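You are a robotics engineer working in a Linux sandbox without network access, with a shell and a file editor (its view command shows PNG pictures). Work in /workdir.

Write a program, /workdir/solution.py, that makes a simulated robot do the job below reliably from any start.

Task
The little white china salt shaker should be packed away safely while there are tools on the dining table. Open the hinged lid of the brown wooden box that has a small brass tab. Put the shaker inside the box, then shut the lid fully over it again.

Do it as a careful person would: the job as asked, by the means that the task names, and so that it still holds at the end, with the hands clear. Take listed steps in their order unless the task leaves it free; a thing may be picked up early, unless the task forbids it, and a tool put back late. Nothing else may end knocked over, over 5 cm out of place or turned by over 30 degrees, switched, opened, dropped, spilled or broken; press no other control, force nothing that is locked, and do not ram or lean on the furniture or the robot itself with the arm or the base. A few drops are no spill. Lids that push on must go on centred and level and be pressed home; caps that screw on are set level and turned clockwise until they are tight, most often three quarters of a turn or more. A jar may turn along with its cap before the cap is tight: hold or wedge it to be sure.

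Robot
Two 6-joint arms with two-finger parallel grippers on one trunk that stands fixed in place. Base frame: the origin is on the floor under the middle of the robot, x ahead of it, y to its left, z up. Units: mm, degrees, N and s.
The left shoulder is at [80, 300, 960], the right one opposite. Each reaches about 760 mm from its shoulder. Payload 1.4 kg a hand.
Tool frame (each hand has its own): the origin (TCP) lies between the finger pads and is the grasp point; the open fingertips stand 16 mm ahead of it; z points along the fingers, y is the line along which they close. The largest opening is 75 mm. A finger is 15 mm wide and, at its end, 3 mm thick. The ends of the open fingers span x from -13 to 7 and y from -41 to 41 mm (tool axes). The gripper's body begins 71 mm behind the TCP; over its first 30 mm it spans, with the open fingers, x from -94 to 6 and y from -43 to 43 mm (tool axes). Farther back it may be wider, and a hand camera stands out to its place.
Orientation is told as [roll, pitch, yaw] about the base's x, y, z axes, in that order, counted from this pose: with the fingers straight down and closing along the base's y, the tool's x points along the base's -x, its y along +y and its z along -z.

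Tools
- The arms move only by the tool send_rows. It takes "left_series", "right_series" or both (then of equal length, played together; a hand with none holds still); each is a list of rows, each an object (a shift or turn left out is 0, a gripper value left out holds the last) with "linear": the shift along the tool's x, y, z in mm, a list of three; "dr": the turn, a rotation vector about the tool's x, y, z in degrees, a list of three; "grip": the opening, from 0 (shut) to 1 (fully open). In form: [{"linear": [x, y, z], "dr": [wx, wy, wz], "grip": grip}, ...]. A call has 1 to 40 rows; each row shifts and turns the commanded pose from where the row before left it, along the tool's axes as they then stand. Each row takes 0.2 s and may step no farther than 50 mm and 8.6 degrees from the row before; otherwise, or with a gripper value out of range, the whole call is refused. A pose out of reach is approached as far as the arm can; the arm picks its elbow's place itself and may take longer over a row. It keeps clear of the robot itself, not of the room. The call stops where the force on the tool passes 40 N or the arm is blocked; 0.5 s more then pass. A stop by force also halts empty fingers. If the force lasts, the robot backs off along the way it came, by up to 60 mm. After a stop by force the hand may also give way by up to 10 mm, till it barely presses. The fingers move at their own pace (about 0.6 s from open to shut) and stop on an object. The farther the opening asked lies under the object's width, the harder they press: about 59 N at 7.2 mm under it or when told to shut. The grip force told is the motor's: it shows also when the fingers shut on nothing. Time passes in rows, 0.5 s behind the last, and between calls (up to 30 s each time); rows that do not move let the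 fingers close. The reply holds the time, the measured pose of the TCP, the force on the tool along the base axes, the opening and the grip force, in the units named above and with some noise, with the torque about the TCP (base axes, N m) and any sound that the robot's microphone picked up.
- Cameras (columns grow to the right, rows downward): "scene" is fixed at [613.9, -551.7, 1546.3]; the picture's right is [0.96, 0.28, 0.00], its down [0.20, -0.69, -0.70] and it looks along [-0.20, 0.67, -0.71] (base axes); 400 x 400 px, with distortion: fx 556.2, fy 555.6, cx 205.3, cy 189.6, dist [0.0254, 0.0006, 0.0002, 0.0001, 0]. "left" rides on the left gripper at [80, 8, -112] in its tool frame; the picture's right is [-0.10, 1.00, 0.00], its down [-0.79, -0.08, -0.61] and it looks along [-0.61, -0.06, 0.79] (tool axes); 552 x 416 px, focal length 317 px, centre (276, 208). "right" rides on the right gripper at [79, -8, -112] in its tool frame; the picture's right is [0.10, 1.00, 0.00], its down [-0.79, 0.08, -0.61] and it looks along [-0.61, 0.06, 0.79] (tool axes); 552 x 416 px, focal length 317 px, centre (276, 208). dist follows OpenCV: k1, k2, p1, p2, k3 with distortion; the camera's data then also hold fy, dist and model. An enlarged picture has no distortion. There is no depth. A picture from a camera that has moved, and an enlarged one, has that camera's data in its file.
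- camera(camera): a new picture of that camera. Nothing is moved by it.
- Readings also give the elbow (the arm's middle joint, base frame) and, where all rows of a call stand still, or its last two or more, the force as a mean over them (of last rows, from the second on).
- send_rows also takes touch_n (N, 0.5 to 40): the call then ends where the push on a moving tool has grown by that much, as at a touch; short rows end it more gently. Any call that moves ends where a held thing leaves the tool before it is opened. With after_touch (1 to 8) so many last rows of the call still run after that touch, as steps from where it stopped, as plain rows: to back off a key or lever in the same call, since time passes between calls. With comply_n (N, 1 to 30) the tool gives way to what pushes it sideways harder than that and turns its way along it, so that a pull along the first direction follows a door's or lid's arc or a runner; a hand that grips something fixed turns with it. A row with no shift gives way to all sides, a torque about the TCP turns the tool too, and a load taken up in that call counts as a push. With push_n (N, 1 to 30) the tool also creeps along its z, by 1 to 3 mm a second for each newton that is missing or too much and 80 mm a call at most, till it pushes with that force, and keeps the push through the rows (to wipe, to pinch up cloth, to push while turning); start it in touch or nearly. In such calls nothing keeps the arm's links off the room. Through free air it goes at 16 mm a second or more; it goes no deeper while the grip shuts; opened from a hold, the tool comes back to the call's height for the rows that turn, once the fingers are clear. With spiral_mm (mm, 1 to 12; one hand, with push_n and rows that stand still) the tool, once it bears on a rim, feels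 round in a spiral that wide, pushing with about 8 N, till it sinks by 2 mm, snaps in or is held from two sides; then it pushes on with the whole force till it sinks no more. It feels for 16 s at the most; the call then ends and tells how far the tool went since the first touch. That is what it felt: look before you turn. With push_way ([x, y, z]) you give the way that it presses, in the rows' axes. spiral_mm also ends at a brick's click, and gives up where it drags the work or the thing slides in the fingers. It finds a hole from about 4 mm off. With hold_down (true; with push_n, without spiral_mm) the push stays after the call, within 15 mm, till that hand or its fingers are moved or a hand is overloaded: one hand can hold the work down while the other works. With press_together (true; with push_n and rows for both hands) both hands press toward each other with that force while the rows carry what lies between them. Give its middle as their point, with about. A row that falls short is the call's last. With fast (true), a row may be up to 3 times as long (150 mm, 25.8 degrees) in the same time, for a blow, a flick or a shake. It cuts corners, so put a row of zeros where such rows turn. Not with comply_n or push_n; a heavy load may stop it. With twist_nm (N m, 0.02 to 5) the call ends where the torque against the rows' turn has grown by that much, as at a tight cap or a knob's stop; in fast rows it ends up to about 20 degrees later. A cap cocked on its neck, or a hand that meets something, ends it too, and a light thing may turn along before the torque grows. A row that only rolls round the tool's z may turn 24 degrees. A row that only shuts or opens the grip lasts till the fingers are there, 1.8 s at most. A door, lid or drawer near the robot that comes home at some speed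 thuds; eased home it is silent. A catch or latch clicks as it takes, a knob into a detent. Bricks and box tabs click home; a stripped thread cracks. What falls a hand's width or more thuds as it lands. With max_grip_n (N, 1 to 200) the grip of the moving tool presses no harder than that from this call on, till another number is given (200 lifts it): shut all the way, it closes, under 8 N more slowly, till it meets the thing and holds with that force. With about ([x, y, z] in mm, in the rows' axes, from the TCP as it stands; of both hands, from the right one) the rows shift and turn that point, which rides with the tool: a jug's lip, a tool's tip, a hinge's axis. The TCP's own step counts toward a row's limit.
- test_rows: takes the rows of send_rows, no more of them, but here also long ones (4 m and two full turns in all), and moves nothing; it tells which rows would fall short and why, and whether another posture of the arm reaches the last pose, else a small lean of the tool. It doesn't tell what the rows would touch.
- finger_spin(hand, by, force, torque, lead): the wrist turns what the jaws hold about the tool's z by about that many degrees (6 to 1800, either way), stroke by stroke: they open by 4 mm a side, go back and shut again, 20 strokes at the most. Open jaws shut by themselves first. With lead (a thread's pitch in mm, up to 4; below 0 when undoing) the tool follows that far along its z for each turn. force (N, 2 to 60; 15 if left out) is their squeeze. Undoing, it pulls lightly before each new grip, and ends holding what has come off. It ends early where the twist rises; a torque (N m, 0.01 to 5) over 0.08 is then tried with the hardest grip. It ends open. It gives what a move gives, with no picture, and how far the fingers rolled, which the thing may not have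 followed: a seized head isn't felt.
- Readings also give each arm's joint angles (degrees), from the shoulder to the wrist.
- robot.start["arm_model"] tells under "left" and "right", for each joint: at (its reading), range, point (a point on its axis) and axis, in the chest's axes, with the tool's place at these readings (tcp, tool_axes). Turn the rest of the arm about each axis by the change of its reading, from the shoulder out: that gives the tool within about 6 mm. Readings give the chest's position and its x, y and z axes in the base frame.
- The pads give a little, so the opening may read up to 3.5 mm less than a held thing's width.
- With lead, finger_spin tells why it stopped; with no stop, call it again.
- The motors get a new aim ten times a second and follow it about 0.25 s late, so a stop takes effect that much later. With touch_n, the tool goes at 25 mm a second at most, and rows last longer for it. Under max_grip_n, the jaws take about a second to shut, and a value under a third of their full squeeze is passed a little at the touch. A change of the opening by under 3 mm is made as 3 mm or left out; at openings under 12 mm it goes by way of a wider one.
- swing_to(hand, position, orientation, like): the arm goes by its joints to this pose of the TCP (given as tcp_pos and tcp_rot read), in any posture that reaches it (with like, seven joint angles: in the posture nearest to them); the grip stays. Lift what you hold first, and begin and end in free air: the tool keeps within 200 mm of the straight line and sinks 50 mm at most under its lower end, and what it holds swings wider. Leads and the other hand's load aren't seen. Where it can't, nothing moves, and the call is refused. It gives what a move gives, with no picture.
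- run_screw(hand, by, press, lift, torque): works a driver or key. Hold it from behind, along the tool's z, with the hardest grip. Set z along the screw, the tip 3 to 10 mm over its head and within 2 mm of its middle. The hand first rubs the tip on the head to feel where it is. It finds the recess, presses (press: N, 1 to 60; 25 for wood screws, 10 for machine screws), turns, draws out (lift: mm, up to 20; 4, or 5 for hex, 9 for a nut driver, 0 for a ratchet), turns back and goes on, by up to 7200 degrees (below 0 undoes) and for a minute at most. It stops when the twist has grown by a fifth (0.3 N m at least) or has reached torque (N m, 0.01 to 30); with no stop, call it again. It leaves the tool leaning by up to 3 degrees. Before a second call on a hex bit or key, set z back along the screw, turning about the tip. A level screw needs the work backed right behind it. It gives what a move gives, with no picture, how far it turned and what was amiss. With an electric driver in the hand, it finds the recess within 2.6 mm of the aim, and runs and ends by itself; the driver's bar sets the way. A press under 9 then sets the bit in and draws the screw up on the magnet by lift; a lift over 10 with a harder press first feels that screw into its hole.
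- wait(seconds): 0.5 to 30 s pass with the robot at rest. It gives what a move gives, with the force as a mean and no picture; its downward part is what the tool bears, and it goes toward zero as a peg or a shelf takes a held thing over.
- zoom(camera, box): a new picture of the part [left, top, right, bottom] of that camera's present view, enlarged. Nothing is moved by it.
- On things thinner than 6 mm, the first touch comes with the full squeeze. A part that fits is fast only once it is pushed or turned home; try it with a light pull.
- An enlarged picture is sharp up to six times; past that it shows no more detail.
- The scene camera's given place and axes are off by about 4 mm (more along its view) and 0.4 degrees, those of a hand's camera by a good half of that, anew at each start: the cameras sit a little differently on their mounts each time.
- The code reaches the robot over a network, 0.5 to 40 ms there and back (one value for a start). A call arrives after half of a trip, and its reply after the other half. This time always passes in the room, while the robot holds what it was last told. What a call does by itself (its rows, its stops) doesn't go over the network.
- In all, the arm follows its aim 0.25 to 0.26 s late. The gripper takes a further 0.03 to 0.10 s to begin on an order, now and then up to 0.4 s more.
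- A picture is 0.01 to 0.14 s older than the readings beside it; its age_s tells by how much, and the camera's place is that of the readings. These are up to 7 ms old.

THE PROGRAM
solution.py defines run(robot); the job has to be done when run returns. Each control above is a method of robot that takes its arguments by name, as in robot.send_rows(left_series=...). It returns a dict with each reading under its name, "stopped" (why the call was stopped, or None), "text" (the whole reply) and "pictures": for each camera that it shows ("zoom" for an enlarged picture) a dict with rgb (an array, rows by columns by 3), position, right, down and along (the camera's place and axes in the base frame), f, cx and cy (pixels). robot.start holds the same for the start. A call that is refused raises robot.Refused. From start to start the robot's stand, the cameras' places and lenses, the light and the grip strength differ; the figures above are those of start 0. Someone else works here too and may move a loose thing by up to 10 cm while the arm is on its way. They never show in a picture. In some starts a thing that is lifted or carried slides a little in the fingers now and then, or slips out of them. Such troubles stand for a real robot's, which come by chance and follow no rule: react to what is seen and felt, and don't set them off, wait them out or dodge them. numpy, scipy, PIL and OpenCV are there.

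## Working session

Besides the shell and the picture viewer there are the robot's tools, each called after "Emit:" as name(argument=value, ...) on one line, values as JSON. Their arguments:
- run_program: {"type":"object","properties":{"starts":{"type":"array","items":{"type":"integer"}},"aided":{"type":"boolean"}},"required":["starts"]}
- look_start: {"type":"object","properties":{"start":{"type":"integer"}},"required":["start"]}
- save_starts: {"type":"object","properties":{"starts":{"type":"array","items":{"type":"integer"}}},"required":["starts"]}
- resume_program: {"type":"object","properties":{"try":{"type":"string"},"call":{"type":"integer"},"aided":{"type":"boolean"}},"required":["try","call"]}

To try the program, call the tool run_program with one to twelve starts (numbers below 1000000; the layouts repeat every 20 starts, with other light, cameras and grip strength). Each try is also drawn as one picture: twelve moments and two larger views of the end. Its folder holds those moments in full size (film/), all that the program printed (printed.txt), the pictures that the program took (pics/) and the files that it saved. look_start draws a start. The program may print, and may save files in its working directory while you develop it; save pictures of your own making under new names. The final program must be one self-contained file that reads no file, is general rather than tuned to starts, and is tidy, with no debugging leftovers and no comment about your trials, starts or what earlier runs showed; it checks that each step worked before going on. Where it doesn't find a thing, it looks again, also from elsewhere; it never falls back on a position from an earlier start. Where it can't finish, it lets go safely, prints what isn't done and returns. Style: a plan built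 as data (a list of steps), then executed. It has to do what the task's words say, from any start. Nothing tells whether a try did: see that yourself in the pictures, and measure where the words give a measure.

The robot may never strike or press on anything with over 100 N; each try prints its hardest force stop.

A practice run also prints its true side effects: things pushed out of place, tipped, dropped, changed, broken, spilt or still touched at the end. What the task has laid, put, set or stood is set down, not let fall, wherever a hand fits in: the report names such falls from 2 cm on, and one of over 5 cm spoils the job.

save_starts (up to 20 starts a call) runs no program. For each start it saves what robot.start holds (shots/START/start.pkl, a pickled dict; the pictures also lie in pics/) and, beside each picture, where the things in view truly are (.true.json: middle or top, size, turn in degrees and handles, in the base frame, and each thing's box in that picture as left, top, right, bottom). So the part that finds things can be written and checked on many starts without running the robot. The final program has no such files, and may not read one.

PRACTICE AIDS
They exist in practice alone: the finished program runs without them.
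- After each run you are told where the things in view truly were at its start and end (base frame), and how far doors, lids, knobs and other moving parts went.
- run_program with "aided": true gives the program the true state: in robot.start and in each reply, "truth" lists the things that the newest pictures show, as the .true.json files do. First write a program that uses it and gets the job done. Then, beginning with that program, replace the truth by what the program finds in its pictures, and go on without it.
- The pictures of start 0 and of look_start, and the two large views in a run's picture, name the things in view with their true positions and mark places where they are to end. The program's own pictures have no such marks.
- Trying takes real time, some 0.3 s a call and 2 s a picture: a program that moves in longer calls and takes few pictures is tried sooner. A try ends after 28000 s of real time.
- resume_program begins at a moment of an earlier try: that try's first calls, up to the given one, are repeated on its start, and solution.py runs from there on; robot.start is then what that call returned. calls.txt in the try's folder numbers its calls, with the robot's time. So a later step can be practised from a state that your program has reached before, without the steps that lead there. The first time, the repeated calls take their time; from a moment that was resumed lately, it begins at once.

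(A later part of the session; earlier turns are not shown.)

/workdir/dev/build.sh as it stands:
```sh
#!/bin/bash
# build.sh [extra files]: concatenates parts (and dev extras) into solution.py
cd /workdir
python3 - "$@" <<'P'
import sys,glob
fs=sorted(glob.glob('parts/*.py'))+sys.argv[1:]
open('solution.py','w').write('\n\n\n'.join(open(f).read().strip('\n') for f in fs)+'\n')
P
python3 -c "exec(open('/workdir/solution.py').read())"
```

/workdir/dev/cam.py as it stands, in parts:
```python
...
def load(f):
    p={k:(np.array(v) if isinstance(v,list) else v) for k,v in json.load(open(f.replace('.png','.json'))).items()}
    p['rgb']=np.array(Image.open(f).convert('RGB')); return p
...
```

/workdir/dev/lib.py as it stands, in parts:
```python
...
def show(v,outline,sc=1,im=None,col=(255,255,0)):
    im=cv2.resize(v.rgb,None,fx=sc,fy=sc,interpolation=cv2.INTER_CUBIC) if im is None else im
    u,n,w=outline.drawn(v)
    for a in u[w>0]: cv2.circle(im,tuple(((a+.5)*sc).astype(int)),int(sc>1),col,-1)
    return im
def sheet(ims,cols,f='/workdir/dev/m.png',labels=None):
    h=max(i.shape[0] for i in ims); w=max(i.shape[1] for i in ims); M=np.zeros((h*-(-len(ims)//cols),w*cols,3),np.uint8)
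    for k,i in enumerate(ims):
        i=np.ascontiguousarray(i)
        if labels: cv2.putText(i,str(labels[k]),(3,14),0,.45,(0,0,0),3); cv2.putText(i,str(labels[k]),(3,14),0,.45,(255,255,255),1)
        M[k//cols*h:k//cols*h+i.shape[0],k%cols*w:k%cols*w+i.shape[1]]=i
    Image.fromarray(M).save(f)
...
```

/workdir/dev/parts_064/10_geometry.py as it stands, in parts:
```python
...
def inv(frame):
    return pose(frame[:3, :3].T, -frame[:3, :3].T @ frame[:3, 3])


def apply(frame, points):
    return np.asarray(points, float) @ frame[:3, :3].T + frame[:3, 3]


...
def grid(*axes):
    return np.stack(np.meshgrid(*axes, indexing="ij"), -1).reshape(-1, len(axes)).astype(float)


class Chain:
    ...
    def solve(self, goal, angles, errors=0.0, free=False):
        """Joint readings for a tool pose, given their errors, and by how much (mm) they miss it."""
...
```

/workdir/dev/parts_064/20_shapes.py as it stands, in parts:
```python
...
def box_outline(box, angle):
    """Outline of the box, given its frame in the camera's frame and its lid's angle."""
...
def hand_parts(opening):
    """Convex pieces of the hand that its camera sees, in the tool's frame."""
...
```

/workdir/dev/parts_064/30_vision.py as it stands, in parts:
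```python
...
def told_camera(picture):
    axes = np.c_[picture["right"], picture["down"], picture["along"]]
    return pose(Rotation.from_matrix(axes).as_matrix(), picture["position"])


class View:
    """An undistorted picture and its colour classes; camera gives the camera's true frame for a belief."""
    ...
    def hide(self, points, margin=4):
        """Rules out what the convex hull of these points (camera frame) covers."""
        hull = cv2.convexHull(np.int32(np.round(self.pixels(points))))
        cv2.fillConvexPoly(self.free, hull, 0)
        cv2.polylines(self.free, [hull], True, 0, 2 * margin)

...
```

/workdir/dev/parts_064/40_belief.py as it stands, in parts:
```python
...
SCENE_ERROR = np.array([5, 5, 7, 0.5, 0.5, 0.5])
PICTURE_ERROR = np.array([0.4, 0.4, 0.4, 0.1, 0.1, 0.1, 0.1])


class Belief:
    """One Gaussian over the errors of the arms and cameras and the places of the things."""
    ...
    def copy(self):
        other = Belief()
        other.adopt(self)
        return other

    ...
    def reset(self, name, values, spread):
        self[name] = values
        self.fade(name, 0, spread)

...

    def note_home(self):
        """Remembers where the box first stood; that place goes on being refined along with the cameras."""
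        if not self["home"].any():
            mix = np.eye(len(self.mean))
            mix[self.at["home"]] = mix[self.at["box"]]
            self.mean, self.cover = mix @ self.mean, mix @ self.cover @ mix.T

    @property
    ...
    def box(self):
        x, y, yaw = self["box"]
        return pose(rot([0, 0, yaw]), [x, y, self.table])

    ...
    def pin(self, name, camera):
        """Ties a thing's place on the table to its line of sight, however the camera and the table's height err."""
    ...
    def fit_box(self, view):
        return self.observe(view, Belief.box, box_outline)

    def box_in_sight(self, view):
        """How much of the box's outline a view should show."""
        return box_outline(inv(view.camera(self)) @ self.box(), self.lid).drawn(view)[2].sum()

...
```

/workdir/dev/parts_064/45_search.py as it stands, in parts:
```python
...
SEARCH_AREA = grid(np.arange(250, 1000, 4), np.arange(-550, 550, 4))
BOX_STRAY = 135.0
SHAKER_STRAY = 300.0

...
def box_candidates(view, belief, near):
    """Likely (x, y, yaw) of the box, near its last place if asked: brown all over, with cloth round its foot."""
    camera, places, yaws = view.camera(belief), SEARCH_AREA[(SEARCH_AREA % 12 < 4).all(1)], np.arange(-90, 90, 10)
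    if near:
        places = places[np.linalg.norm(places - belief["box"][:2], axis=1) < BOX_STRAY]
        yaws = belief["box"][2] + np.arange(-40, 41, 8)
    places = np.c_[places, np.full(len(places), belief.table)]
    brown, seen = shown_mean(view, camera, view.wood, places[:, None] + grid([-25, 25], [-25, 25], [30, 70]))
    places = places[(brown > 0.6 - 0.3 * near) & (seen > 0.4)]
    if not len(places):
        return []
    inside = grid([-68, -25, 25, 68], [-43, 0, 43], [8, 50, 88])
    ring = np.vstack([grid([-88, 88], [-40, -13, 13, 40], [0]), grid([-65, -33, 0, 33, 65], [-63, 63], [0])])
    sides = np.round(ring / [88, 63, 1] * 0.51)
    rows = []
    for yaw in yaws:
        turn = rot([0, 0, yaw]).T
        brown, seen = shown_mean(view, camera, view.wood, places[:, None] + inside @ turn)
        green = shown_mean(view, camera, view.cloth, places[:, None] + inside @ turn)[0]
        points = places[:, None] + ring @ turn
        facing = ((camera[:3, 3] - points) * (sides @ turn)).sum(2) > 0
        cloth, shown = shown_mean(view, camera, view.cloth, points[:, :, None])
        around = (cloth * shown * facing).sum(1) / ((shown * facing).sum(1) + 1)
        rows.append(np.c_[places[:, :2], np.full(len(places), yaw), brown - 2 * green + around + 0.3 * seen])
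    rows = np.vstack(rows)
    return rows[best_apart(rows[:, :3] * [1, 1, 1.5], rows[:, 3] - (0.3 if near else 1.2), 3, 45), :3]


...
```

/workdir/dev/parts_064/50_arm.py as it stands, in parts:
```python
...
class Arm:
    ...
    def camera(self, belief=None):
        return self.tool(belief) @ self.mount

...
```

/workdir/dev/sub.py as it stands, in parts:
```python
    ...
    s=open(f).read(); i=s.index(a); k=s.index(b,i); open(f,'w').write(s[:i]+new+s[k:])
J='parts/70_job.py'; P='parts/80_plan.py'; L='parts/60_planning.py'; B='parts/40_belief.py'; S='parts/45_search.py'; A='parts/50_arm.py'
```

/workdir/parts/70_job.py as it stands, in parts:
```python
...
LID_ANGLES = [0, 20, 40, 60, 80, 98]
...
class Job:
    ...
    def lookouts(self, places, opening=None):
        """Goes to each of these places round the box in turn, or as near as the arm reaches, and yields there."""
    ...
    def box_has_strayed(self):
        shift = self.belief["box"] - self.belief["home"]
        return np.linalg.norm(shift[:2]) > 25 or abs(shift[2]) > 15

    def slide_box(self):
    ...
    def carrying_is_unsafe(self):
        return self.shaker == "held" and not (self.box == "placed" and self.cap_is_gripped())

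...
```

```bash
cd /workdir && cat parts/30_vision.py; sed -n 50,110p parts/20_shapes.py; cat dev/first_sight.py; cat dev/fs3.py; ls shots | tr '\n' ' '
```

```text
# ---------------------------------------------------------------- pictures

def sample(image, pixels):
    """Bilinear look-up at an array of (column, row) places."""
    flat = np.float32(pixels).reshape(-1, 2)
    padded = np.vstack([flat, np.zeros((1024 - len(flat) % 1024, 2), np.float32)]).reshape(-1, 1024, 2)
    values = cv2.remap(image, padded, None, cv2.INTER_LINEAR, borderMode=cv2.BORDER_REPLICATE)
    return values.reshape((-1,) + image.shape[2:])[:len(flat)].reshape(pixels.shape[:-1] + image.shape[2:])


def ramp(values, zero, one):
    return np.clip((values - zero) / (one - zero), 0, 1)


def told_camera(picture):
    axes = np.c_[picture["right"], picture["down"], picture["along"]]
    return pose(Rotation.from_matrix(axes).as_matrix(), picture["position"])


class View:
    """An undistorted picture and its colour classes; camera gives the camera's true frame for a belief."""

    def __init__(self, picture, camera=None):
        self.f = picture["f"]
        self.centre = np.array([picture["cx"], picture["cy"]]) - 0.5
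        self.rgb = picture["rgb"]
        if picture.get("dist") is not None:
            ideal = np.array([[self.f, 0, self.centre[0]], [0, self.f, self.centre[1]], [0, 0, 1]])
            lens = ideal.copy()
            lens[1, 1] = picture.get("fy", self.f)
            self.rgb = cv2.undistort(self.rgb, lens, np.array(picture["dist"], float), None, ideal)
        self.camera = camera or (lambda belief: told_camera(picture) @ nudge(belief["scene"]))
        self.log = cv2.GaussianBlur(np.log(np.float32(self.rgb) + 20), (0, 0), 0.8)
        red, green, blue = cv2.split(self.log)
        self.cloth = ramp(green - red, 0.25, 0.5) * ramp(green, 3.7, 4.0)
        self.wood = ramp(red - green, -0.15, 0.05) * ramp(red - green, 0.75, 0.6) * ramp(green - blue, 0.05, 0.15)
        self.pale = (ramp(np.abs(red - green + 0.03), 0.4, 0.25) * ramp(np.abs(green - blue - 0.05), 0.35, 0.22)
                     * ramp(green, 4.4, 4.7))
        self.free = np.zeros(red.shape, np.float32)
        self.free[3:-3, 3:-3] = 1
        self.ridges = None

    def pixels(self, points):
        """Where points given in the camera's frame show."""
        return self.centre + self.f * points[..., :2] / np.maximum(points[..., 2:], 1.0)

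    def hide(self, points, margin=4):
        """Rules out what the convex hull of these points (camera frame) covers."""
        hull = cv2.convexHull(np.int32(np.round(self.pixels(points))))
        cv2.fillConvexPoly(self.free, hull, 0)
        cv2.polylines(self.free, [hull], True, 0, 2 * margin)

    def edge_near(self, pixels, normals):
        """How much of an edge across these normals lies within a few pixels, from 0 to 1."""
        if self.ridges is None:
            smooth = cv2.GaussianBlur(self.log, (0, 0), 1.0)
            across, down = cv2.Sobel(smooth, -1, 1, 0) / 8, cv2.Sobel(smooth, -1, 0, 1) / 8
            slopes = [np.linalg.norm(across * np.float32(np.cos(a)) + down * np.float32(np.sin(a)), axis=2)
                      for a in np.arange(8) * np.pi / 8]
            sharp = [ramp(slopes[k] - 1.5 * slopes[(k + 4) % 8], 0.01, 0.06) for k in range(8)]
            self.ridges = np.array([cv2.GaussianBlur(cv2.dilate(s, np.ones((3, 3))), (0, 0), 2) for s in sharp])
        way = np.int32(np.round(np.arctan2(normals[..., 1], normals[..., 0]) * 8 / np.pi)) % 8
        column = np.clip(np.int32(pixels[..., 0] + 0.5), 0, self.free.shape[1] - 1)
        row = np.clip(np.int32(pixels[..., 1] + 0.5), 0, self.free.shape[0] - 1)
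        return self.ridges[way, row, column]


class Outline:
    """Points on the edges that a model should show, in the camera's frame.

    along is the piece of edge that each point stands for; pale marks the edges of white parts.
    """

    def __init__(self, points, along, outward, weight, pale=False):
        self.points, self.along, self.outward = points, along, outward
        self.weight = weight * np.ones(len(points))
        self.pale = pale * np.ones(len(points))

    def drawn(self, view):
        """Pixels, outward normals and weights; a point weighs by the length of edge in sight that it stands for."""
        pixels = view.pixels(self.points)
        tangent = view.pixels(self.points + self.along) - pixels
        normals = unit(tangent[:, ::-1] * [1, -1])
        outward = view.pixels(self.points + self.outward) - pixels
        normals *= np.where((normals * outward).sum(1) < 0, -1, 1)[:, None]
        seen = (sample(view.free, pixels) > 0.99) & (self.points[:, 2] > 25)
        return pixels, normals, self.weight * seen * np.minimum(np.linalg.norm(tangent, axis=1) / 4, 3)

    def grain(self, view):
        """The pixels by which an edge may miss its point though the model fits."""
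        return np.clip(0.4 * view.f / np.maximum(self.points[:, 2], 25), 1, 2.5)


def edge_offsets(view, pixels, normals, pale, reach):
    """Distance along each normal to the most likely edge, and how clear that edge is."""
    steps = np.arange(-reach.max() - 1.5, reach.max() + 1.6, 0.5)
    sideways = np.array([-3, -1.5, 0, 1.5, 3])[:, None] * (normals[:, ::-1] * [1, -1])[:, None, None]
    line = pixels[:, None] + steps[:, None] * normals[:, None]
    colours = sample(view.log, line[:, :, None] + sideways).mean(2)
    change = colours[:, :-4] - colours[:, 4:]
    steps, line = steps[2:-2], line[:, 2:-2]
    strength = np.linalg.norm(change, axis=2)
    allowed = (change.sum(2) * pale[:, None] >= 0) * (1 - sample(view.cloth, line - 2.5 * normals[:, None]))
    allowed *= np.abs(steps) <= reach[:, None]
    before, here, after = strength[:, :-2], strength[:, 1:-1], strength[:, 2:]
    clear = (here >= before) * (here > after) * ramp(here, 0.05, 0.3) * allowed[:, 1:-1]
    best = (clear * np.exp(-(steps[1:-1] / reach[:, None]) ** 2)).argmax(1)
    at = np.arange(len(best)), best
    fine = 0.25 * (before[at] - after[at]) / np.minimum(before[at] - 2 * here[at] + after[at], -1e-6)
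    return steps[1:-1][best] + np.clip(fine, -0.5, 0.5), clear[at]


def pixel_slopes(view, outline_at, state):
    """How the outline's pixels move with each number of the state."""
    here = view.pixels(outline_at(state).points)
    nudged = [view.pixels(outline_at(state + step).points) for step in 0.01 * np.eye(len(state))]
    return (np.stack(nudged, -1) - here[..., None]) / 0.01


def rough_fits(view, outline_at, mean, cover, count=3, draws=1000):
    """A few distinct states, drawn from the belief, whose outlines lie near edges of the right colours."""
    outline, spread, random = outline_at(mean), np.linalg.cholesky(cover), np.random.default_rng(0)
    pixels, normals, weight = outline.drawn(view)
    picks = np.searchsorted(np.cumsum(weight), (np.arange(120) + 0.5) / 120 * weight.sum())
    motion, normals = pixel_slopes(view, outline_at, mean)[picks] @ spread, normals[picks]
    wooden, gap = (outline.weight[picks] > 0.5) & (outline.pale[picks] == 0), 4 * normals
    guesses = random.standard_normal((draws, len(mean))) * np.linspace(0, 2, draws)[:, None] ** 0.5
    for jitter in (0.45, 0.25, 0.12, 0):
        moved = pixels[picks] + np.tensordot(guesses, motion, (1, 2))
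        spilt = sample(view.cloth, moved - gap)
        border = sample(view.cloth, moved + gap) + sample(view.wood, moved - gap) - sample(view.wood, moved + gap)
        merit = view.edge_near(moved, normals) * (1 - spilt) - 0.5 * spilt + 0.3 * wooden * border
        score = (merit * sample(view.free, moved)).mean(1) - 0.002 * (guesses ** 2).sum(1)
        if jitter:
            kept = guesses[np.argsort(-score)[:draws // 20]]
            tries = np.repeat(kept, 19, 0)
            guesses = np.vstack([kept, tries + jitter * random.standard_normal(tries.shape)])
    for _ in range(count):
        best = score.argmax()
        score[np.abs(((moved - moved[best]) * normals).sum(2)).mean(1) < 2] = -np.inf
        yield mean + spread @ guesses[best]


def fit_outline(view, outline_at, mean, cover):
    """Updates a Gaussian belief so that the model's outline lies on the picture's edges.

    Returns the new mean and covariance and a score: the share of the outline that was found, less if that is
    far from where it was expected, NaN if none is in sight.
    """
    expected = outline_at(mean).drawn(view)[2].sum()
    if expected < 12:
        return mean, cover, np.nan
    stiffness, results = np.linalg.inv(cover), [(-1, mean, cover, 0.0)]
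    for state in rough_fits(view, outline_at, mean, cover):
        for turn, reach in enumerate((10, 8, 6, 4, 3, 2.5, 2.5)):
            outline = outline_at(state)
            pixels, normals, weight = outline.drawn(view)
            if turn % 3 == 0:
                motion = pixel_slopes(view, outline_at, state)
            use = np.flatnonzero(weight)
            if not len(use):
                break
            weight, grain = weight[use], outline.grain(view)[use]
            reaches = np.maximum(reach, 2.5 * grain)
            offset, clear = edge_offsets(view, pixels[use], normals[use], outline.pale[use], reaches)
            jacobian = np.einsum("ni,nik->nk", normals[use], motion[use])
            step = np.zeros(len(state))
            for _ in range(5):
                left = offset - jacobian @ step
                trust = weight * clear / (1 + (left / np.maximum(1.2 * grain, reach / 3)) ** 2) ** 2
                trust /= (EDGE_NOISE * grain) ** 2
                information = stiffness + jacobian.T @ (trust[:, None] * jacobian)
                step = np.linalg.solve(information, jacobian.T @ (trust * offset) + stiffness @ (mean - state))
            state = state + step
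        else:
            found = weight @ (ramp(clear, 0, 0.4) * ramp(np.abs(left) / grain, 2, 0.7))
            share = found / max(weight.sum(), 0.6 * expected)
            surprise = (state - mean) @ stiffness @ (state - mean)
            score = share - 0.01 * max(surprise - 15, 0)
            results.append((share - 0.002 * surprise, state, np.linalg.inv(information), score))
    return max(results, key=lambda result: result[0])[1:]
    return ((enter < leave) & (enter < 1) & (leave > 0)).any(0)


def edge_contour(edges, eye, rounding):
    """Where rounded edges show from the eye: points, directions, outward normals and weights."""
    centre, first, second, along = edges.transpose(1, 0, 2)
    sight, corner = eye - centre, (first + second) / 2 ** 0.5
    facing = 1 * ((sight * first).sum(1) > rounding) + ((sight * second).sum(1) > rounding)
    rim = unit(np.cross(along, sight))
    rim *= np.sign((rim * corner).sum(1))[:, None]
    outward = np.where(facing[:, None] == 1, rim, corner)
    return centre + rounding * outward, along, outward, np.array([0, 1, 0.15])[facing]


WALLS = walls()
BODY_EDGES = block_edges(BODY, ROUNDING)
LID_EDGES = np.vstack([block_edges(LID, ROUNDING, 2.5), block_edges(TAB, ROUNDING, 2)])
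LABEL_EDGES = block_edges(LABEL, 0)
LABEL_EDGES = LABEL_EDGES[LABEL_EDGES[:, 1:3, 1].sum(1) < 0]
MOUTH_EDGES = block_edges(HOLLOW, 0)
MOUTH_EDGES = MOUTH_EDGES[MOUTH_EDGES[:, 1:3, 2].sum(1) > 0] * [[1, 1, 1], [-1, -1, 1], [-1, -1, 1], [1, 1, 1]]


def behind_box(eye, points, angle):
    """Which points (box frame) the box or its lid hides from the eye."""
    to_lid = inv(lid_frame(angle))
    return blocked(eye, points, WALLS) | blocked(apply(to_lid, eye), apply(to_lid, points), [LID, TAB])


def box_outline(box, angle):
    """Outline of the box, given its frame in the camera's frame and its lid's angle."""
    eye, lid = inv(box)[:3, 3], lid_frame(angle)
    points, along, outward, weight = edge_contour(LID_EDGES, apply(inv(lid), eye), ROUNDING)
    underside = (LID_EDGES[:, 0, 2] < LID[:, 2].mean()) & (LID_EDGES[:, 1:3, 2].sum(1) < 0)
    seam = underside & (LID_EDGES[:, 0, 1] > LID[0, 1])
    parts = [(apply(lid, points), along @ lid[:3, :3].T, outward @ lid[:3, :3].T, weight * ~(seam & (angle < 8)))]
    points, along, outward, weight = edge_contour(BODY_EDGES, eye, ROUNDING)
    top = BODY_EDGES[:, 1:3, 2].sum(1) > 0
    # Seen at a slant, the varnish mirrors the tablecloth and the edges near the foot fade.
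    squareness = (BODY_EDGES[:, 1:3] * unit(eye - points)[:, None]).sum(2).max(1)
    weight *= np.where(points[:, 2] < 5, 0.1 + 0.9 * ramp(squareness, 0.15, 0.45), 1)
    parts.append((points, along, outward, np.where(top, (weight > 0) * 0.5 * (angle > 8), weight)))
    points, along, outward, weight = edge_contour(MOUTH_EDGES, eye, 0)
    parts.append((points, along, outward, (weight > 0) * 0.5 * (angle > 8)))
    points, first, second, along = LABEL_EDGES.transpose(1, 0, 2)
    facing = unit(eye - LABEL.mean(0))[1] < -0.08
    parts.append((points, along, (first + second) * [1, 0, 1], np.full(len(points), 1.0 * facing)))
    points, along, outward, weight = map(np.concatenate, zip(*parts))
    weight *= ~behind_box(eye, points, angle)
    pale = np.arange(len(points)) >= len(points) - len(LABEL_EDGES)
    return Outline(apply(box, points), along @ box[:3, :3].T, outward @ box[:3, :3].T, weight, pale)


# The shaker's frame: origin under its foot, z up its axis. Its profile is a list of (radius, height).
SHAKER = np.array([[0, 0], [18, 0], [18.9, 2], [20, 51.3], [14, 61.7], [14.7, 62.2], [14.7, 72], [13.3, 74.6], [11, 75],
                   [0, 75]])
SHAKER_RADIUS = 19.3
SHAKER_MIDDLE = 27.0
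SHAKER_HULL = np.array([[r * np.cos(a), r * np.sin(a), z] for a in np.arange(12) * np.pi / 6
                        for r, z in ((19, 0), (19.3, 17), (19.7, 34), (20, 51), (15, 63), (15, 75))])

exec(open('/workdir/dev/lib.py').read())
import re
for d in sorted(glob.glob('/workdir/runs/03[67]_*')):
    R=Rec(os.path.basename(d)); st=int(d.split('start')[1])
    hand=[i for i in sorted(R.states) if R.log[i][0]=='camera' and R.log[i][1]['camera']=='right']
    i=[f[1] for f in R.fits if f[0]=='search_box' and f[1] in hand and f[3]>.72 and f[4]>105][0]
    b=[k for k in sorted(R.states) if k>i+1][0]
    j,v=R.at(i); j2,_=R.at(b); j.belief.adopt(j2.belief)
    out=[]
    for lying in (False,True):
        for fr in shaker_candidates(v,j.belief,None,lying):
            g=j.belief.copy(); g.put_shaker(fr,LYING_DOUBT if lying else STANDING_DOUBT); g.pin('shaker',v.camera)
            a,sh=g.fit_shaker(v); rel=apply(inv(a.box()),a.shaker()[:3,3])
            n=shaker_outline(inv(v.camera(a))@a.shaker(),inv(v.camera(a))@a.box(),a.lid).drawn(v)[2].sum()
            out.append(f"{'L' if lying else 'S'}{'*' if np.linalg.norm(rel[:2]-[-49,155])<25 else ''}{sh:.2f}/{n:.0f}"+(f"{rel[:2]-[-49,155]}" if not lying and np.linalg.norm(rel[:2]-[-49,155])<25 else ''))
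    sc=[f"{f[3]:.2f}/{f[4]:.0f}" for f in R.fits if f[0]=='search_shaker' and f[1]<i]
    print(st,' '.join(out),'| scene',' '.join(sc),flush=True)
exec(open('/workdir/dev/lib.py').read())
best=[];other=[]
for d in sorted(glob.glob('/workdir/runs/02[5789]_*')+glob.glob('/workdir/runs/03[5-9]_*')):
    if not os.path.exists(d+'/log.pkl'): continue
    log,fits=pickle.load(open(d+'/log.pkl','rb')); by={}
    for k,f in enumerate(fits):
        if f[0]=='search_shaker' and log[f[1]][0]=='camera' and log[f[1]][1]['camera']!='scene': by.setdefault(f[1],[]).append((np.nan_to_num(f[3]),f[4],k))
    for i,l in by.items():
        l=sorted(l)[::-1]; best.append((l[0][0],l[0][1],os.path.basename(d),l[0][2])); other+=[(x[0],x[1],os.path.basename(d),x[2]) for x in l[1:]]
best.sort(); other.sort()
print(len(best),np.percentile([b[0] for b in best],[10,25,50]).round(2).tolist())
for b in best:
    if b[0]<0.86: print('best %.2f n%.0f %s %d'%b)
for b in other[-8:]: print('other %.2f n%.0f %s %d'%b)
0 1 10 11 12 13 14 15 16 17 18 19 2 3 4 5 6 7 8 9 
```

Emit:
save_starts(starts=[191])

```text
shots/191: start.pkl, pics/000_scene.true.json, pics/000_right.true.json, pics/000_left.true.json
```

```bash
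cd /workdir && cat > dev/q3.py <<'E'
exec(open('/workdir/dev/lib.py').read())
class R: 
    start=pickle.load(open('/workdir/shots/191/start.pkl','rb'))
def pic(f):
    p=json.load(open(f+'.json')); p['rgb']=np.array(Image.open(f+'.png').convert('RGB')); return p
j=Job(R); v=View(pic('/workdir/runs/065_start191/pics/003_scene'))
ims=[];lab=[]
for x,y,yaw in box_candidates(v,j.belief,False):
    print('cand',x,y,yaw)
    for turn,angle in grid([0,180],LID_ANGLES[::5]):
        g=j.belief.copy(); g.reset('box',[x,y,yaw+turn],[9,9,6]); g.reset('lid',angle,[7 if angle else .5]); g.pin('box',v.camera)
        b,s=g.fit_box(v); print('  ',turn,angle,round(s,2),b['box'],round(b.table),round(b.lid),round(b.box_in_sight(v)))
        if s>.6: ims.append(show(v,box_outline(inv(v.camera(b))@b.box(),b.lid),4)[500:1100,750:1400]); lab.append(f'{s:.2f} {b["box"]}')
ims.append(cv2.resize(v.rgb,None,fx=4,fy=4,interpolation=cv2.INTER_CUBIC)[500:1100,750:1400]); lab.append('')
sheet([cv2.resize(i,None,fx=.7,fy=.7,interpolation=cv2.INTER_AREA) for i in ims],3,labels=lab)
E
python3 dev/q3.py
```

```text
cand 482.0 218.0 50.0
   0.0 0.0 0.27 [484.9 206.6  47.2] 758 0 68
   0.0 98.0 0.24 [486.3 208.5  47.8] 754 97 117
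   180.0 0.0 0.19 [481.3 209.5 228.4] 757 0 54
   180.0 98.0 0.25 [484.2 210.7 233.1] 754 100 94
cand 518.0 254.0 50.0
   0.0 0.0 0.23 [519.6 255.5  48.4] 748 0 66
   0.0 98.0 0.29 [519.7 244.9  47.4] 754 96 113
   180.0 0.0 0.23 [519.5 250.8 229.4] 750 0 55
   180.0 98.0 0.29 [519.1 241.8 230.9] 756 100 92
cand 566.0 302.0 40.0
   0.0 0.0 0.25 [568.3 303.1  42.1] 750 0 65
   0.0 98.0 0.29 [557.4 303.6  41.1] 757 99 117
   180.0 0.0 0.24 [566.4 302.6 220.4] 750 0 52
   180.0 98.0 0.35 [575.3 282.8 222.3] 757 98 101
```

```bash
cd /workdir && cat > dev/q4.py <<'E'
exec(open('/workdir/dev/lib.py').read())
fs=['000_scene','003_scene','007_scene','011_scene','006_right','010_right','014_right','017_right']
ims=[np.array(Image.open(f'/workdir/runs/065_start191/pics/{f}.png').convert('RGB')) for f in fs]
ims=[cv2.resize(i,None,fx=400/i.shape[1],fy=400/i.shape[1],interpolation=cv2.INTER_AREA) for i in ims]
sheet(ims,4,labels=fs)
for f in fs: print(f,json.load(open(f'/workdir/runs/065_start191/pics/{f}.json'))['position'])
E
python3 dev/q4.py
```

```text
000_scene [-2.8, -586.3, 1838.2]
003_scene [-2.8, -586.3, 1838.2]
007_scene [-2.8, -586.3, 1838.2]
011_scene [-2.8, -586.3, 1838.2]
006_right [303.2, -223.4, 1116.4]
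010_right [386.9, -72.3, 998.6]
014_right [439.8, -158.4, 973.0]
017_right [428.4, -100.9, 938.8]
```

View /workdir/dev/m.png

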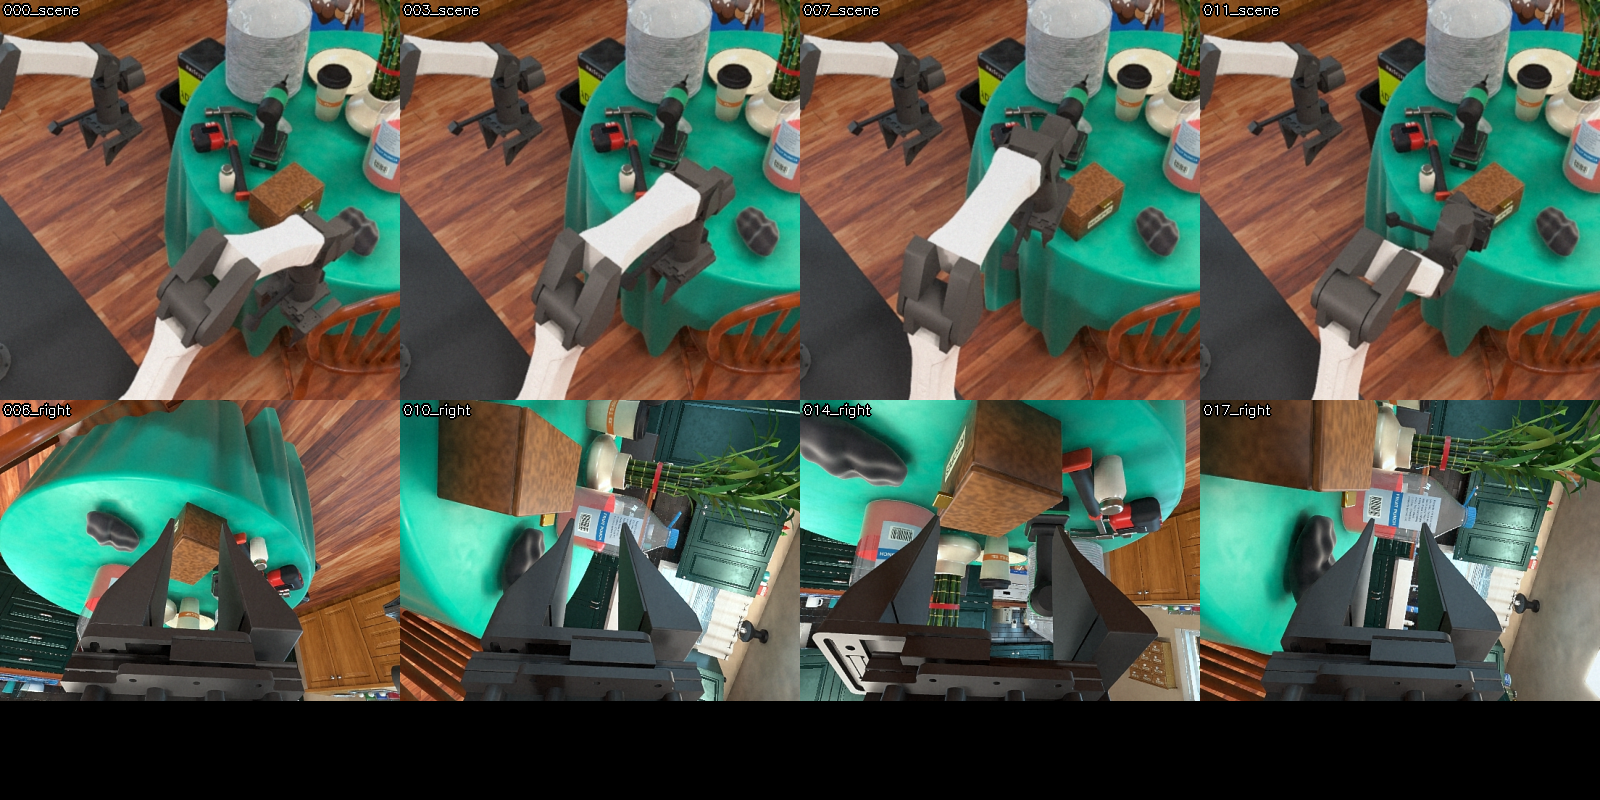

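```bash
cd /workdir && sed -i 's/003_scene/007_scene/; s/\[500:1100,750:1400\]/[550:1100,900:1450]/g' dev/q3.py && python3 dev/q3.py
```

```text
cand 710.0 -58.0 0.0
   0.0 0.0 0.85 [691.2 -68.   -0.4] 765 0 86
   0.0 98.0 0.52 [700.3 -62.9  -0.7] 754 95 140
   180.0 0.0 0.73 [691.6 -68.  179.9] 764 0 64
   180.0 98.0 0.46 [698.1 -65.3 179.8] 755 98 122
cand 662.0 -58.0 0.0
   0.0 0.0 0.42 [650.7 -69.1   0.3] 766 0 87
   0.0 98.0 0.36 [671.4 -59.4   0.1] 747 94 140
   180.0 0.0 0.4 [653.9 -67.9 180. ] 764 0 65
   180.0 98.0 0.35 [648.  -62.9 177.6] 756 97 124
cand 542.0 278.0 50.0
   0.0 0.0 0.28 [542.3 276.6  49.5] 753 0 51
   0.0 98.0 0.3 [545.5 280.9  51.3] 748 98 95
   180.0 0.0 0.35 [542.2 279.7 230.5] 752 0 54
   180.0 98.0 0.28 [546.8 270.1 228.8] 753 103 91
```

View /workdir/dev/m.png

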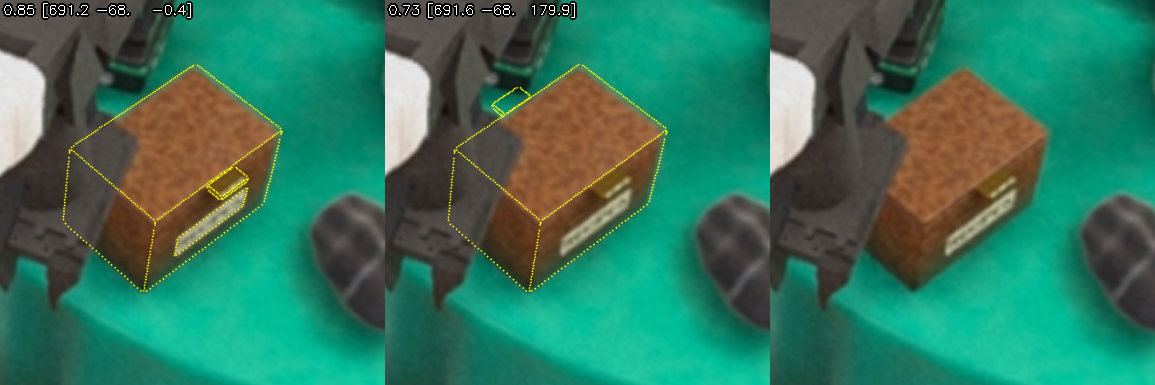

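```bash
cd /workdir; cat > dev/q5.py <<'E'
exec(open('/workdir/dev/lib.py').read())
class R: 
    start=pickle.load(open('/workdir/shots/191/start.pkl','rb'))
def pic(f):
    p=json.load(open(f+'.json')); p['rgb']=np.array(Image.open(f+'.png').convert('RGB')); return p
j=Job(R); a=j.arm=j.arms['right']; p=pic('/workdir/runs/065_start191/pics/006_right')
a.angles=a.chain.solve(told_camera(p)@inv(a.mount),a.angles)[0]; a.opening=30
v=View(p,a.camera)
for part in hand_parts(a.opening): v.hide(apply(inv(a.mount),part))
ims=[];lab=[]
for x,y,yaw in box_candidates(v,j.belief,False):
    print('cand',x,y,yaw)
    for turn,angle in grid([0,180],LID_ANGLES[::5]):
        g=j.belief.copy(); g.reset('box',[x,y,yaw+turn],[9,9,6]); g.reset('lid',angle,[7 if angle else .5]); g.pin('box',v.camera)
        b,s=g.fit_box(v); print('  ',turn,angle,round(s,2),b['box'],round(b.table),round(b.lid),round(b.box_in_sight(v)))
E
python3 dev/q5.py
```

```text
cand 722.0 -10.0 0.0
   0.0 0.0 0.92 [678.3 -46.5   0.6] 765 0 34
   0.0 98.0 0.48 [727.  -28.8   0.5] 757 98 65
   180.0 0.0 0.85 [678.1 -46.3 180.6] 765 0 37
   180.0 98.0 0.52 [724.3 -31.1 180.6] 755 98 61
cand 698.0 14.0 -90.0
   0.0 0.0 0.51 [720.1  24.3 -90.6] 745 0 48
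   0.0 98.0 0.33 [843.7 102.2 -93.1] 723 96 104
   180.0 0.0 0.5 [753.5  43.8  88.7] 744 0 37
   180.0 98.0 0.59 [695.4  -7.6  90. ] 753 101 75
cand 710.0 -10.0 80.0
   0.0 0.0 0.49 [723.8  -0.1  82.8] 742 0 40
   0.0 98.0 0.56 [702.2  -3.9  84. ] 761 100 77
   180.0 0.0 0.46 [723.1  -0.2 263.3] 742 0 61
   180.0 98.0 0.4 [726.7  11.1 263.6] 758 97 94
```

```bash
cd /workdir
python3 - <<'E'
import re
def sub(p,a,b):
    s=open(p).read(); assert s.count(a)==1,(p,a,s.count(a)); open(p,'w').write(s.replace(a,b))
B='parts/40_belief.py'; S='parts/45_search.py'; J='parts/70_job.py'
sub(B,'''        """Remembers where the box first stood; that place goes on being refined along with the cameras."""
        if not self["home"].any():
''','''        """Remembers where the box first stood; that place goes on being refined along with the cameras.

        A place from which the box can't have been pushed to where it is now was seen wrongly, and is replaced.
        """
        if self.box_is_off(BOX_STRAY, BOX_SWIVEL):
''')
sub(B,'''    def note_home(self):''','''    def box_is_off(self, distance, angle):
        """Whether the box stands farther from its home than this, or is turned by more."""
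        shift = self["box"] - self["home"]
        return np.linalg.norm(shift[:2]) > distance or abs(shift[2]) > angle

    def note_home(self):''')
sub(B,'''PICTURE_ERROR = np.array([0.4, 0.4, 0.4, 0.1, 0.1, 0.1, 0.1])
''','''PICTURE_ERROR = np.array([0.4, 0.4, 0.4, 0.1, 0.1, 0.1, 0.1])
BOX_STRAY = 135.0  # how far someone may have pushed the box,
BOX_SWIVEL = 40.0  # and turned it
''')
sub(S,'BOX_STRAY = 135.0\n','')
sub(S,'np.arange(-40, 41, 8)','np.linspace(-BOX_SWIVEL, BOX_SWIVEL, 11)')
sub(J,'''        shift = self.belief["box"] - self.belief["home"]
        return np.linalg.norm(shift[:2]) > 25 or abs(shift[2]) > 15
''','''        return self.belief.box_is_off(25, 15)
''')
E
dev/build.sh dev/spy.py dev/trace.py && echo built
```

```text
built
```

Emit:
run_program(starts=[191])

```text
start 191: the program ran to its end; ended at 247 s after 118 calls; force stops 0; side effects: none; picture: runs/067_start191/film.png
truly, at the start (base frame, mm): recipe box lid middle [680.0, -62.0, 855.0], turned to -0.0 degrees (shut 0.0, open 100.0); salt shaker middle [631.0, 95.0, 797.0], turned -90.0 degrees; recipe box middle [680.0, -60.0, 805.0], turned 0.0 degrees; tape measure middle [702.0, 250.0, 784.0], turned -28.0 degrees; rolled socks middle [758.0, -219.0, 784.0]; claw hammer middle [731.0, 168.0, 774.0], turned -124.0 degrees; driver battery release button middle [741.0, 80.0, 780.0], slid to -0.0 (shut 0.0, open 3.0); impact driver middle [791.0, 106.0, 893.0], turned 28.0 degrees
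truly, at the end (base frame, mm): recipe box lid middle [681.0, -61.0, 855.0], turned to -0.0 degrees (shut 0.0, open 100.0); salt shaker middle [692.0, -56.0, 803.0], turned -95.0 degrees; recipe box middle [681.0, -60.0, 805.0], turned 0.0 degrees; tape measure middle [702.0, 250.0, 784.0], turned -28.0 degrees; claw hammer middle [731.0, 168.0, 774.0], turned -124.0 degrees; rolled socks middle [758.0, -219.0, 784.0]; driver battery release button middle [741.0, 80.0, 780.0], slid to -0.0 (shut 0.0, open 3.0); impact driver middle [791.0, 106.0, 893.0], turned 28.0 degrees
truly, parts that move: recipe box lid turns from 0 (shut) to 100 (open) degrees: -0 at the start, -0 to 99.4 on the way, -0 at the end; driver battery release button slides from 0 (shut) to 3 (open) mm: -0 at the start, -0 to -0 on the way, -0 at the end; driver bit turns from 0 (shut) to 360 (open) degrees: 0 at the start, 0 to 0 on the way, 0 at the end
Done: the shaker is in the box and the lid is shut.
```

```bash
cd /workdir && head -32 runs/067_start191/trace.txt | cut -c1-170
```

```text
 mv1 r n1 c1 inNone [ 378.7 -259.8  987.7] e [ 1.  -0.4 -2.8] 0.2d w30.5 f0.0 
  fit0 calibrate sh 0.99 n120 s0 d [ 1.3 -0.7  0.4  0.   0.   0. ]   |
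== find the box 3s
  fit1 search_box sh 0.27 n68 s1 d [-6.3 -9.3  8.4  0.  -0.  -2.8] lid 0.0  |
  fit2 search_box sh 0.24 n117 s1 d [-4.3 -9.   5.   0.  -0.  -2.2] lid 96.9  |
  fit3 search_box sh 0.19 n54 s0 d [ 6.4  4.9  8.2 -0.   0.  -1.6] lid 0.0  |
  fit4 search_box sh 0.25 n94 s1 d [ 4.   5.3  4.4 -0.   0.   3.1] lid 99.6  |
  fit5 search_box sh 0.23 n66 s0 d [ 2.  -0.7 -2.2 -0.   0.  -1.6] lid 0.0  |
  fit6 search_box sh 0.29 n113 s1 d [-5.4 -6.7  5.1  0.  -0.  -2.6] lid 96.1  |
  fit7 search_box sh 0.23 n55 s0 d [ 1.4  3.2  0.4 -0.   0.  -0.6] lid -0.0  |
  fit8 search_box sh 0.29 n92 s1 d [ 7.9  7.6  6.9 -0.1  0.   0.9] lid 100.4  |
  fit9 search_box sh 0.25 n65 s0 d [ 2.3 -0.3 -0.6  0.   0.   2.1] lid 0.0  |
  fit10 search_box sh 0.29 n117 s1 d [-5.2  6.4  7.2 -0.  -0.   1.1] lid 99.4  |
  fit11 search_box sh 0.24 n52 s0 d [-0.6 -0.2  0.2  0.  -0.   0.4] lid 0.0  |
  fit12 search_box sh 0.35 n101 s4 d [ 4.9 18.4  7.7 -0.1  0.   2.3] lid 97.5  |
 mv4 r n1 c1 inNone [ 403.2 -169.2 1040.5] e [-3.2 -0.8 -0.5] 0.7d w30.5 f0.0 
  fit13 search_box sh 0.92 n36 s1 d [-41.7 -25.   38.7   1.4  -2.9   0.2] lid -0.0  |
  fit14 search_box sh 0.61 n64 s2 d [-54.5 -31.3  53.5   1.7  -4.   -0.1] lid 98.0  |
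  fit15 search_box sh 0.86 n37 s1 d [41.  24.4 38.1 -1.4  3.1  0.1] lid 0.0  |
  fit16 search_box sh 0.67 n64 s2 d [55.3 32.2 54.2 -2.5  4.1  1. ] lid 98.6  |
== look at the box from close by 15s
 mv6 r n1 c1 inNone [499.4 -76.  950.5] e [4.1 0.7 8.3] 1.0d w30.5 f0.1 
  fit17 search_box sh 0.99 n129 s2 d [ -8.3 -10.7   2.    0.6  -0.8   1.3] lid 0.1  |
  fit18 search_box sh 0.99 n129 s10 d [ -7.9 -10.6   1.5   0.5  -0.9   1.4] lid 0.8  |
  fit19 search_box sh 0.65 n219 s3 d [ -8.8 -10.4   1.1   0.5   0.1   1.6] lid 33.3  |
  fit20 search_box sh 0.63 n233 s3 d [ -7.7 -10.9   1.3   0.5  -0.8   1.2] lid 64.1  |
  fit21 search_box sh 0.63 n229 s3 d [ -7.5 -10.8   1.    0.6  -0.8   1.3] lid 73.9  |
  fit22 search_box sh 0.58 n242 s3 d [ -9.3 -10.8   1.5   0.3   0.2   1.4] lid 93.2  |
  fit23 see_box sh 0.82 n87 s4 d [ 26.4 -12.2  16.1   0.1  -0.6  -1.7] lid 0.1  |
== find the shaker 31s
 mv9 r n1 c1 inNone [ 553.4 -107.9  927. ] e [-0.2 -0.  -1.1] 0.3d w75.0 f0.1 
  fit24 glance sh 0.94 n167 s0 d [ 1.5  2.6 -1.6  0.1 -0.1  0.2]   |
```

```bash
cd /workdir && cat > dev/flip.py <<'E'
_sb=Job.search_box
def _flip(job,view,*a):
    r=_sb(job,view,*a)
    if r and not hasattr(job,'flipped'):
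        job.flipped=True; job.belief['box']=job.belief['box']+[0,0,180]; print('forced flip')
    return r
Job.search_box=_flip
E
dev/build.sh dev/spy.py dev/trace.py dev/flip.py && echo built
```

```text
built
```

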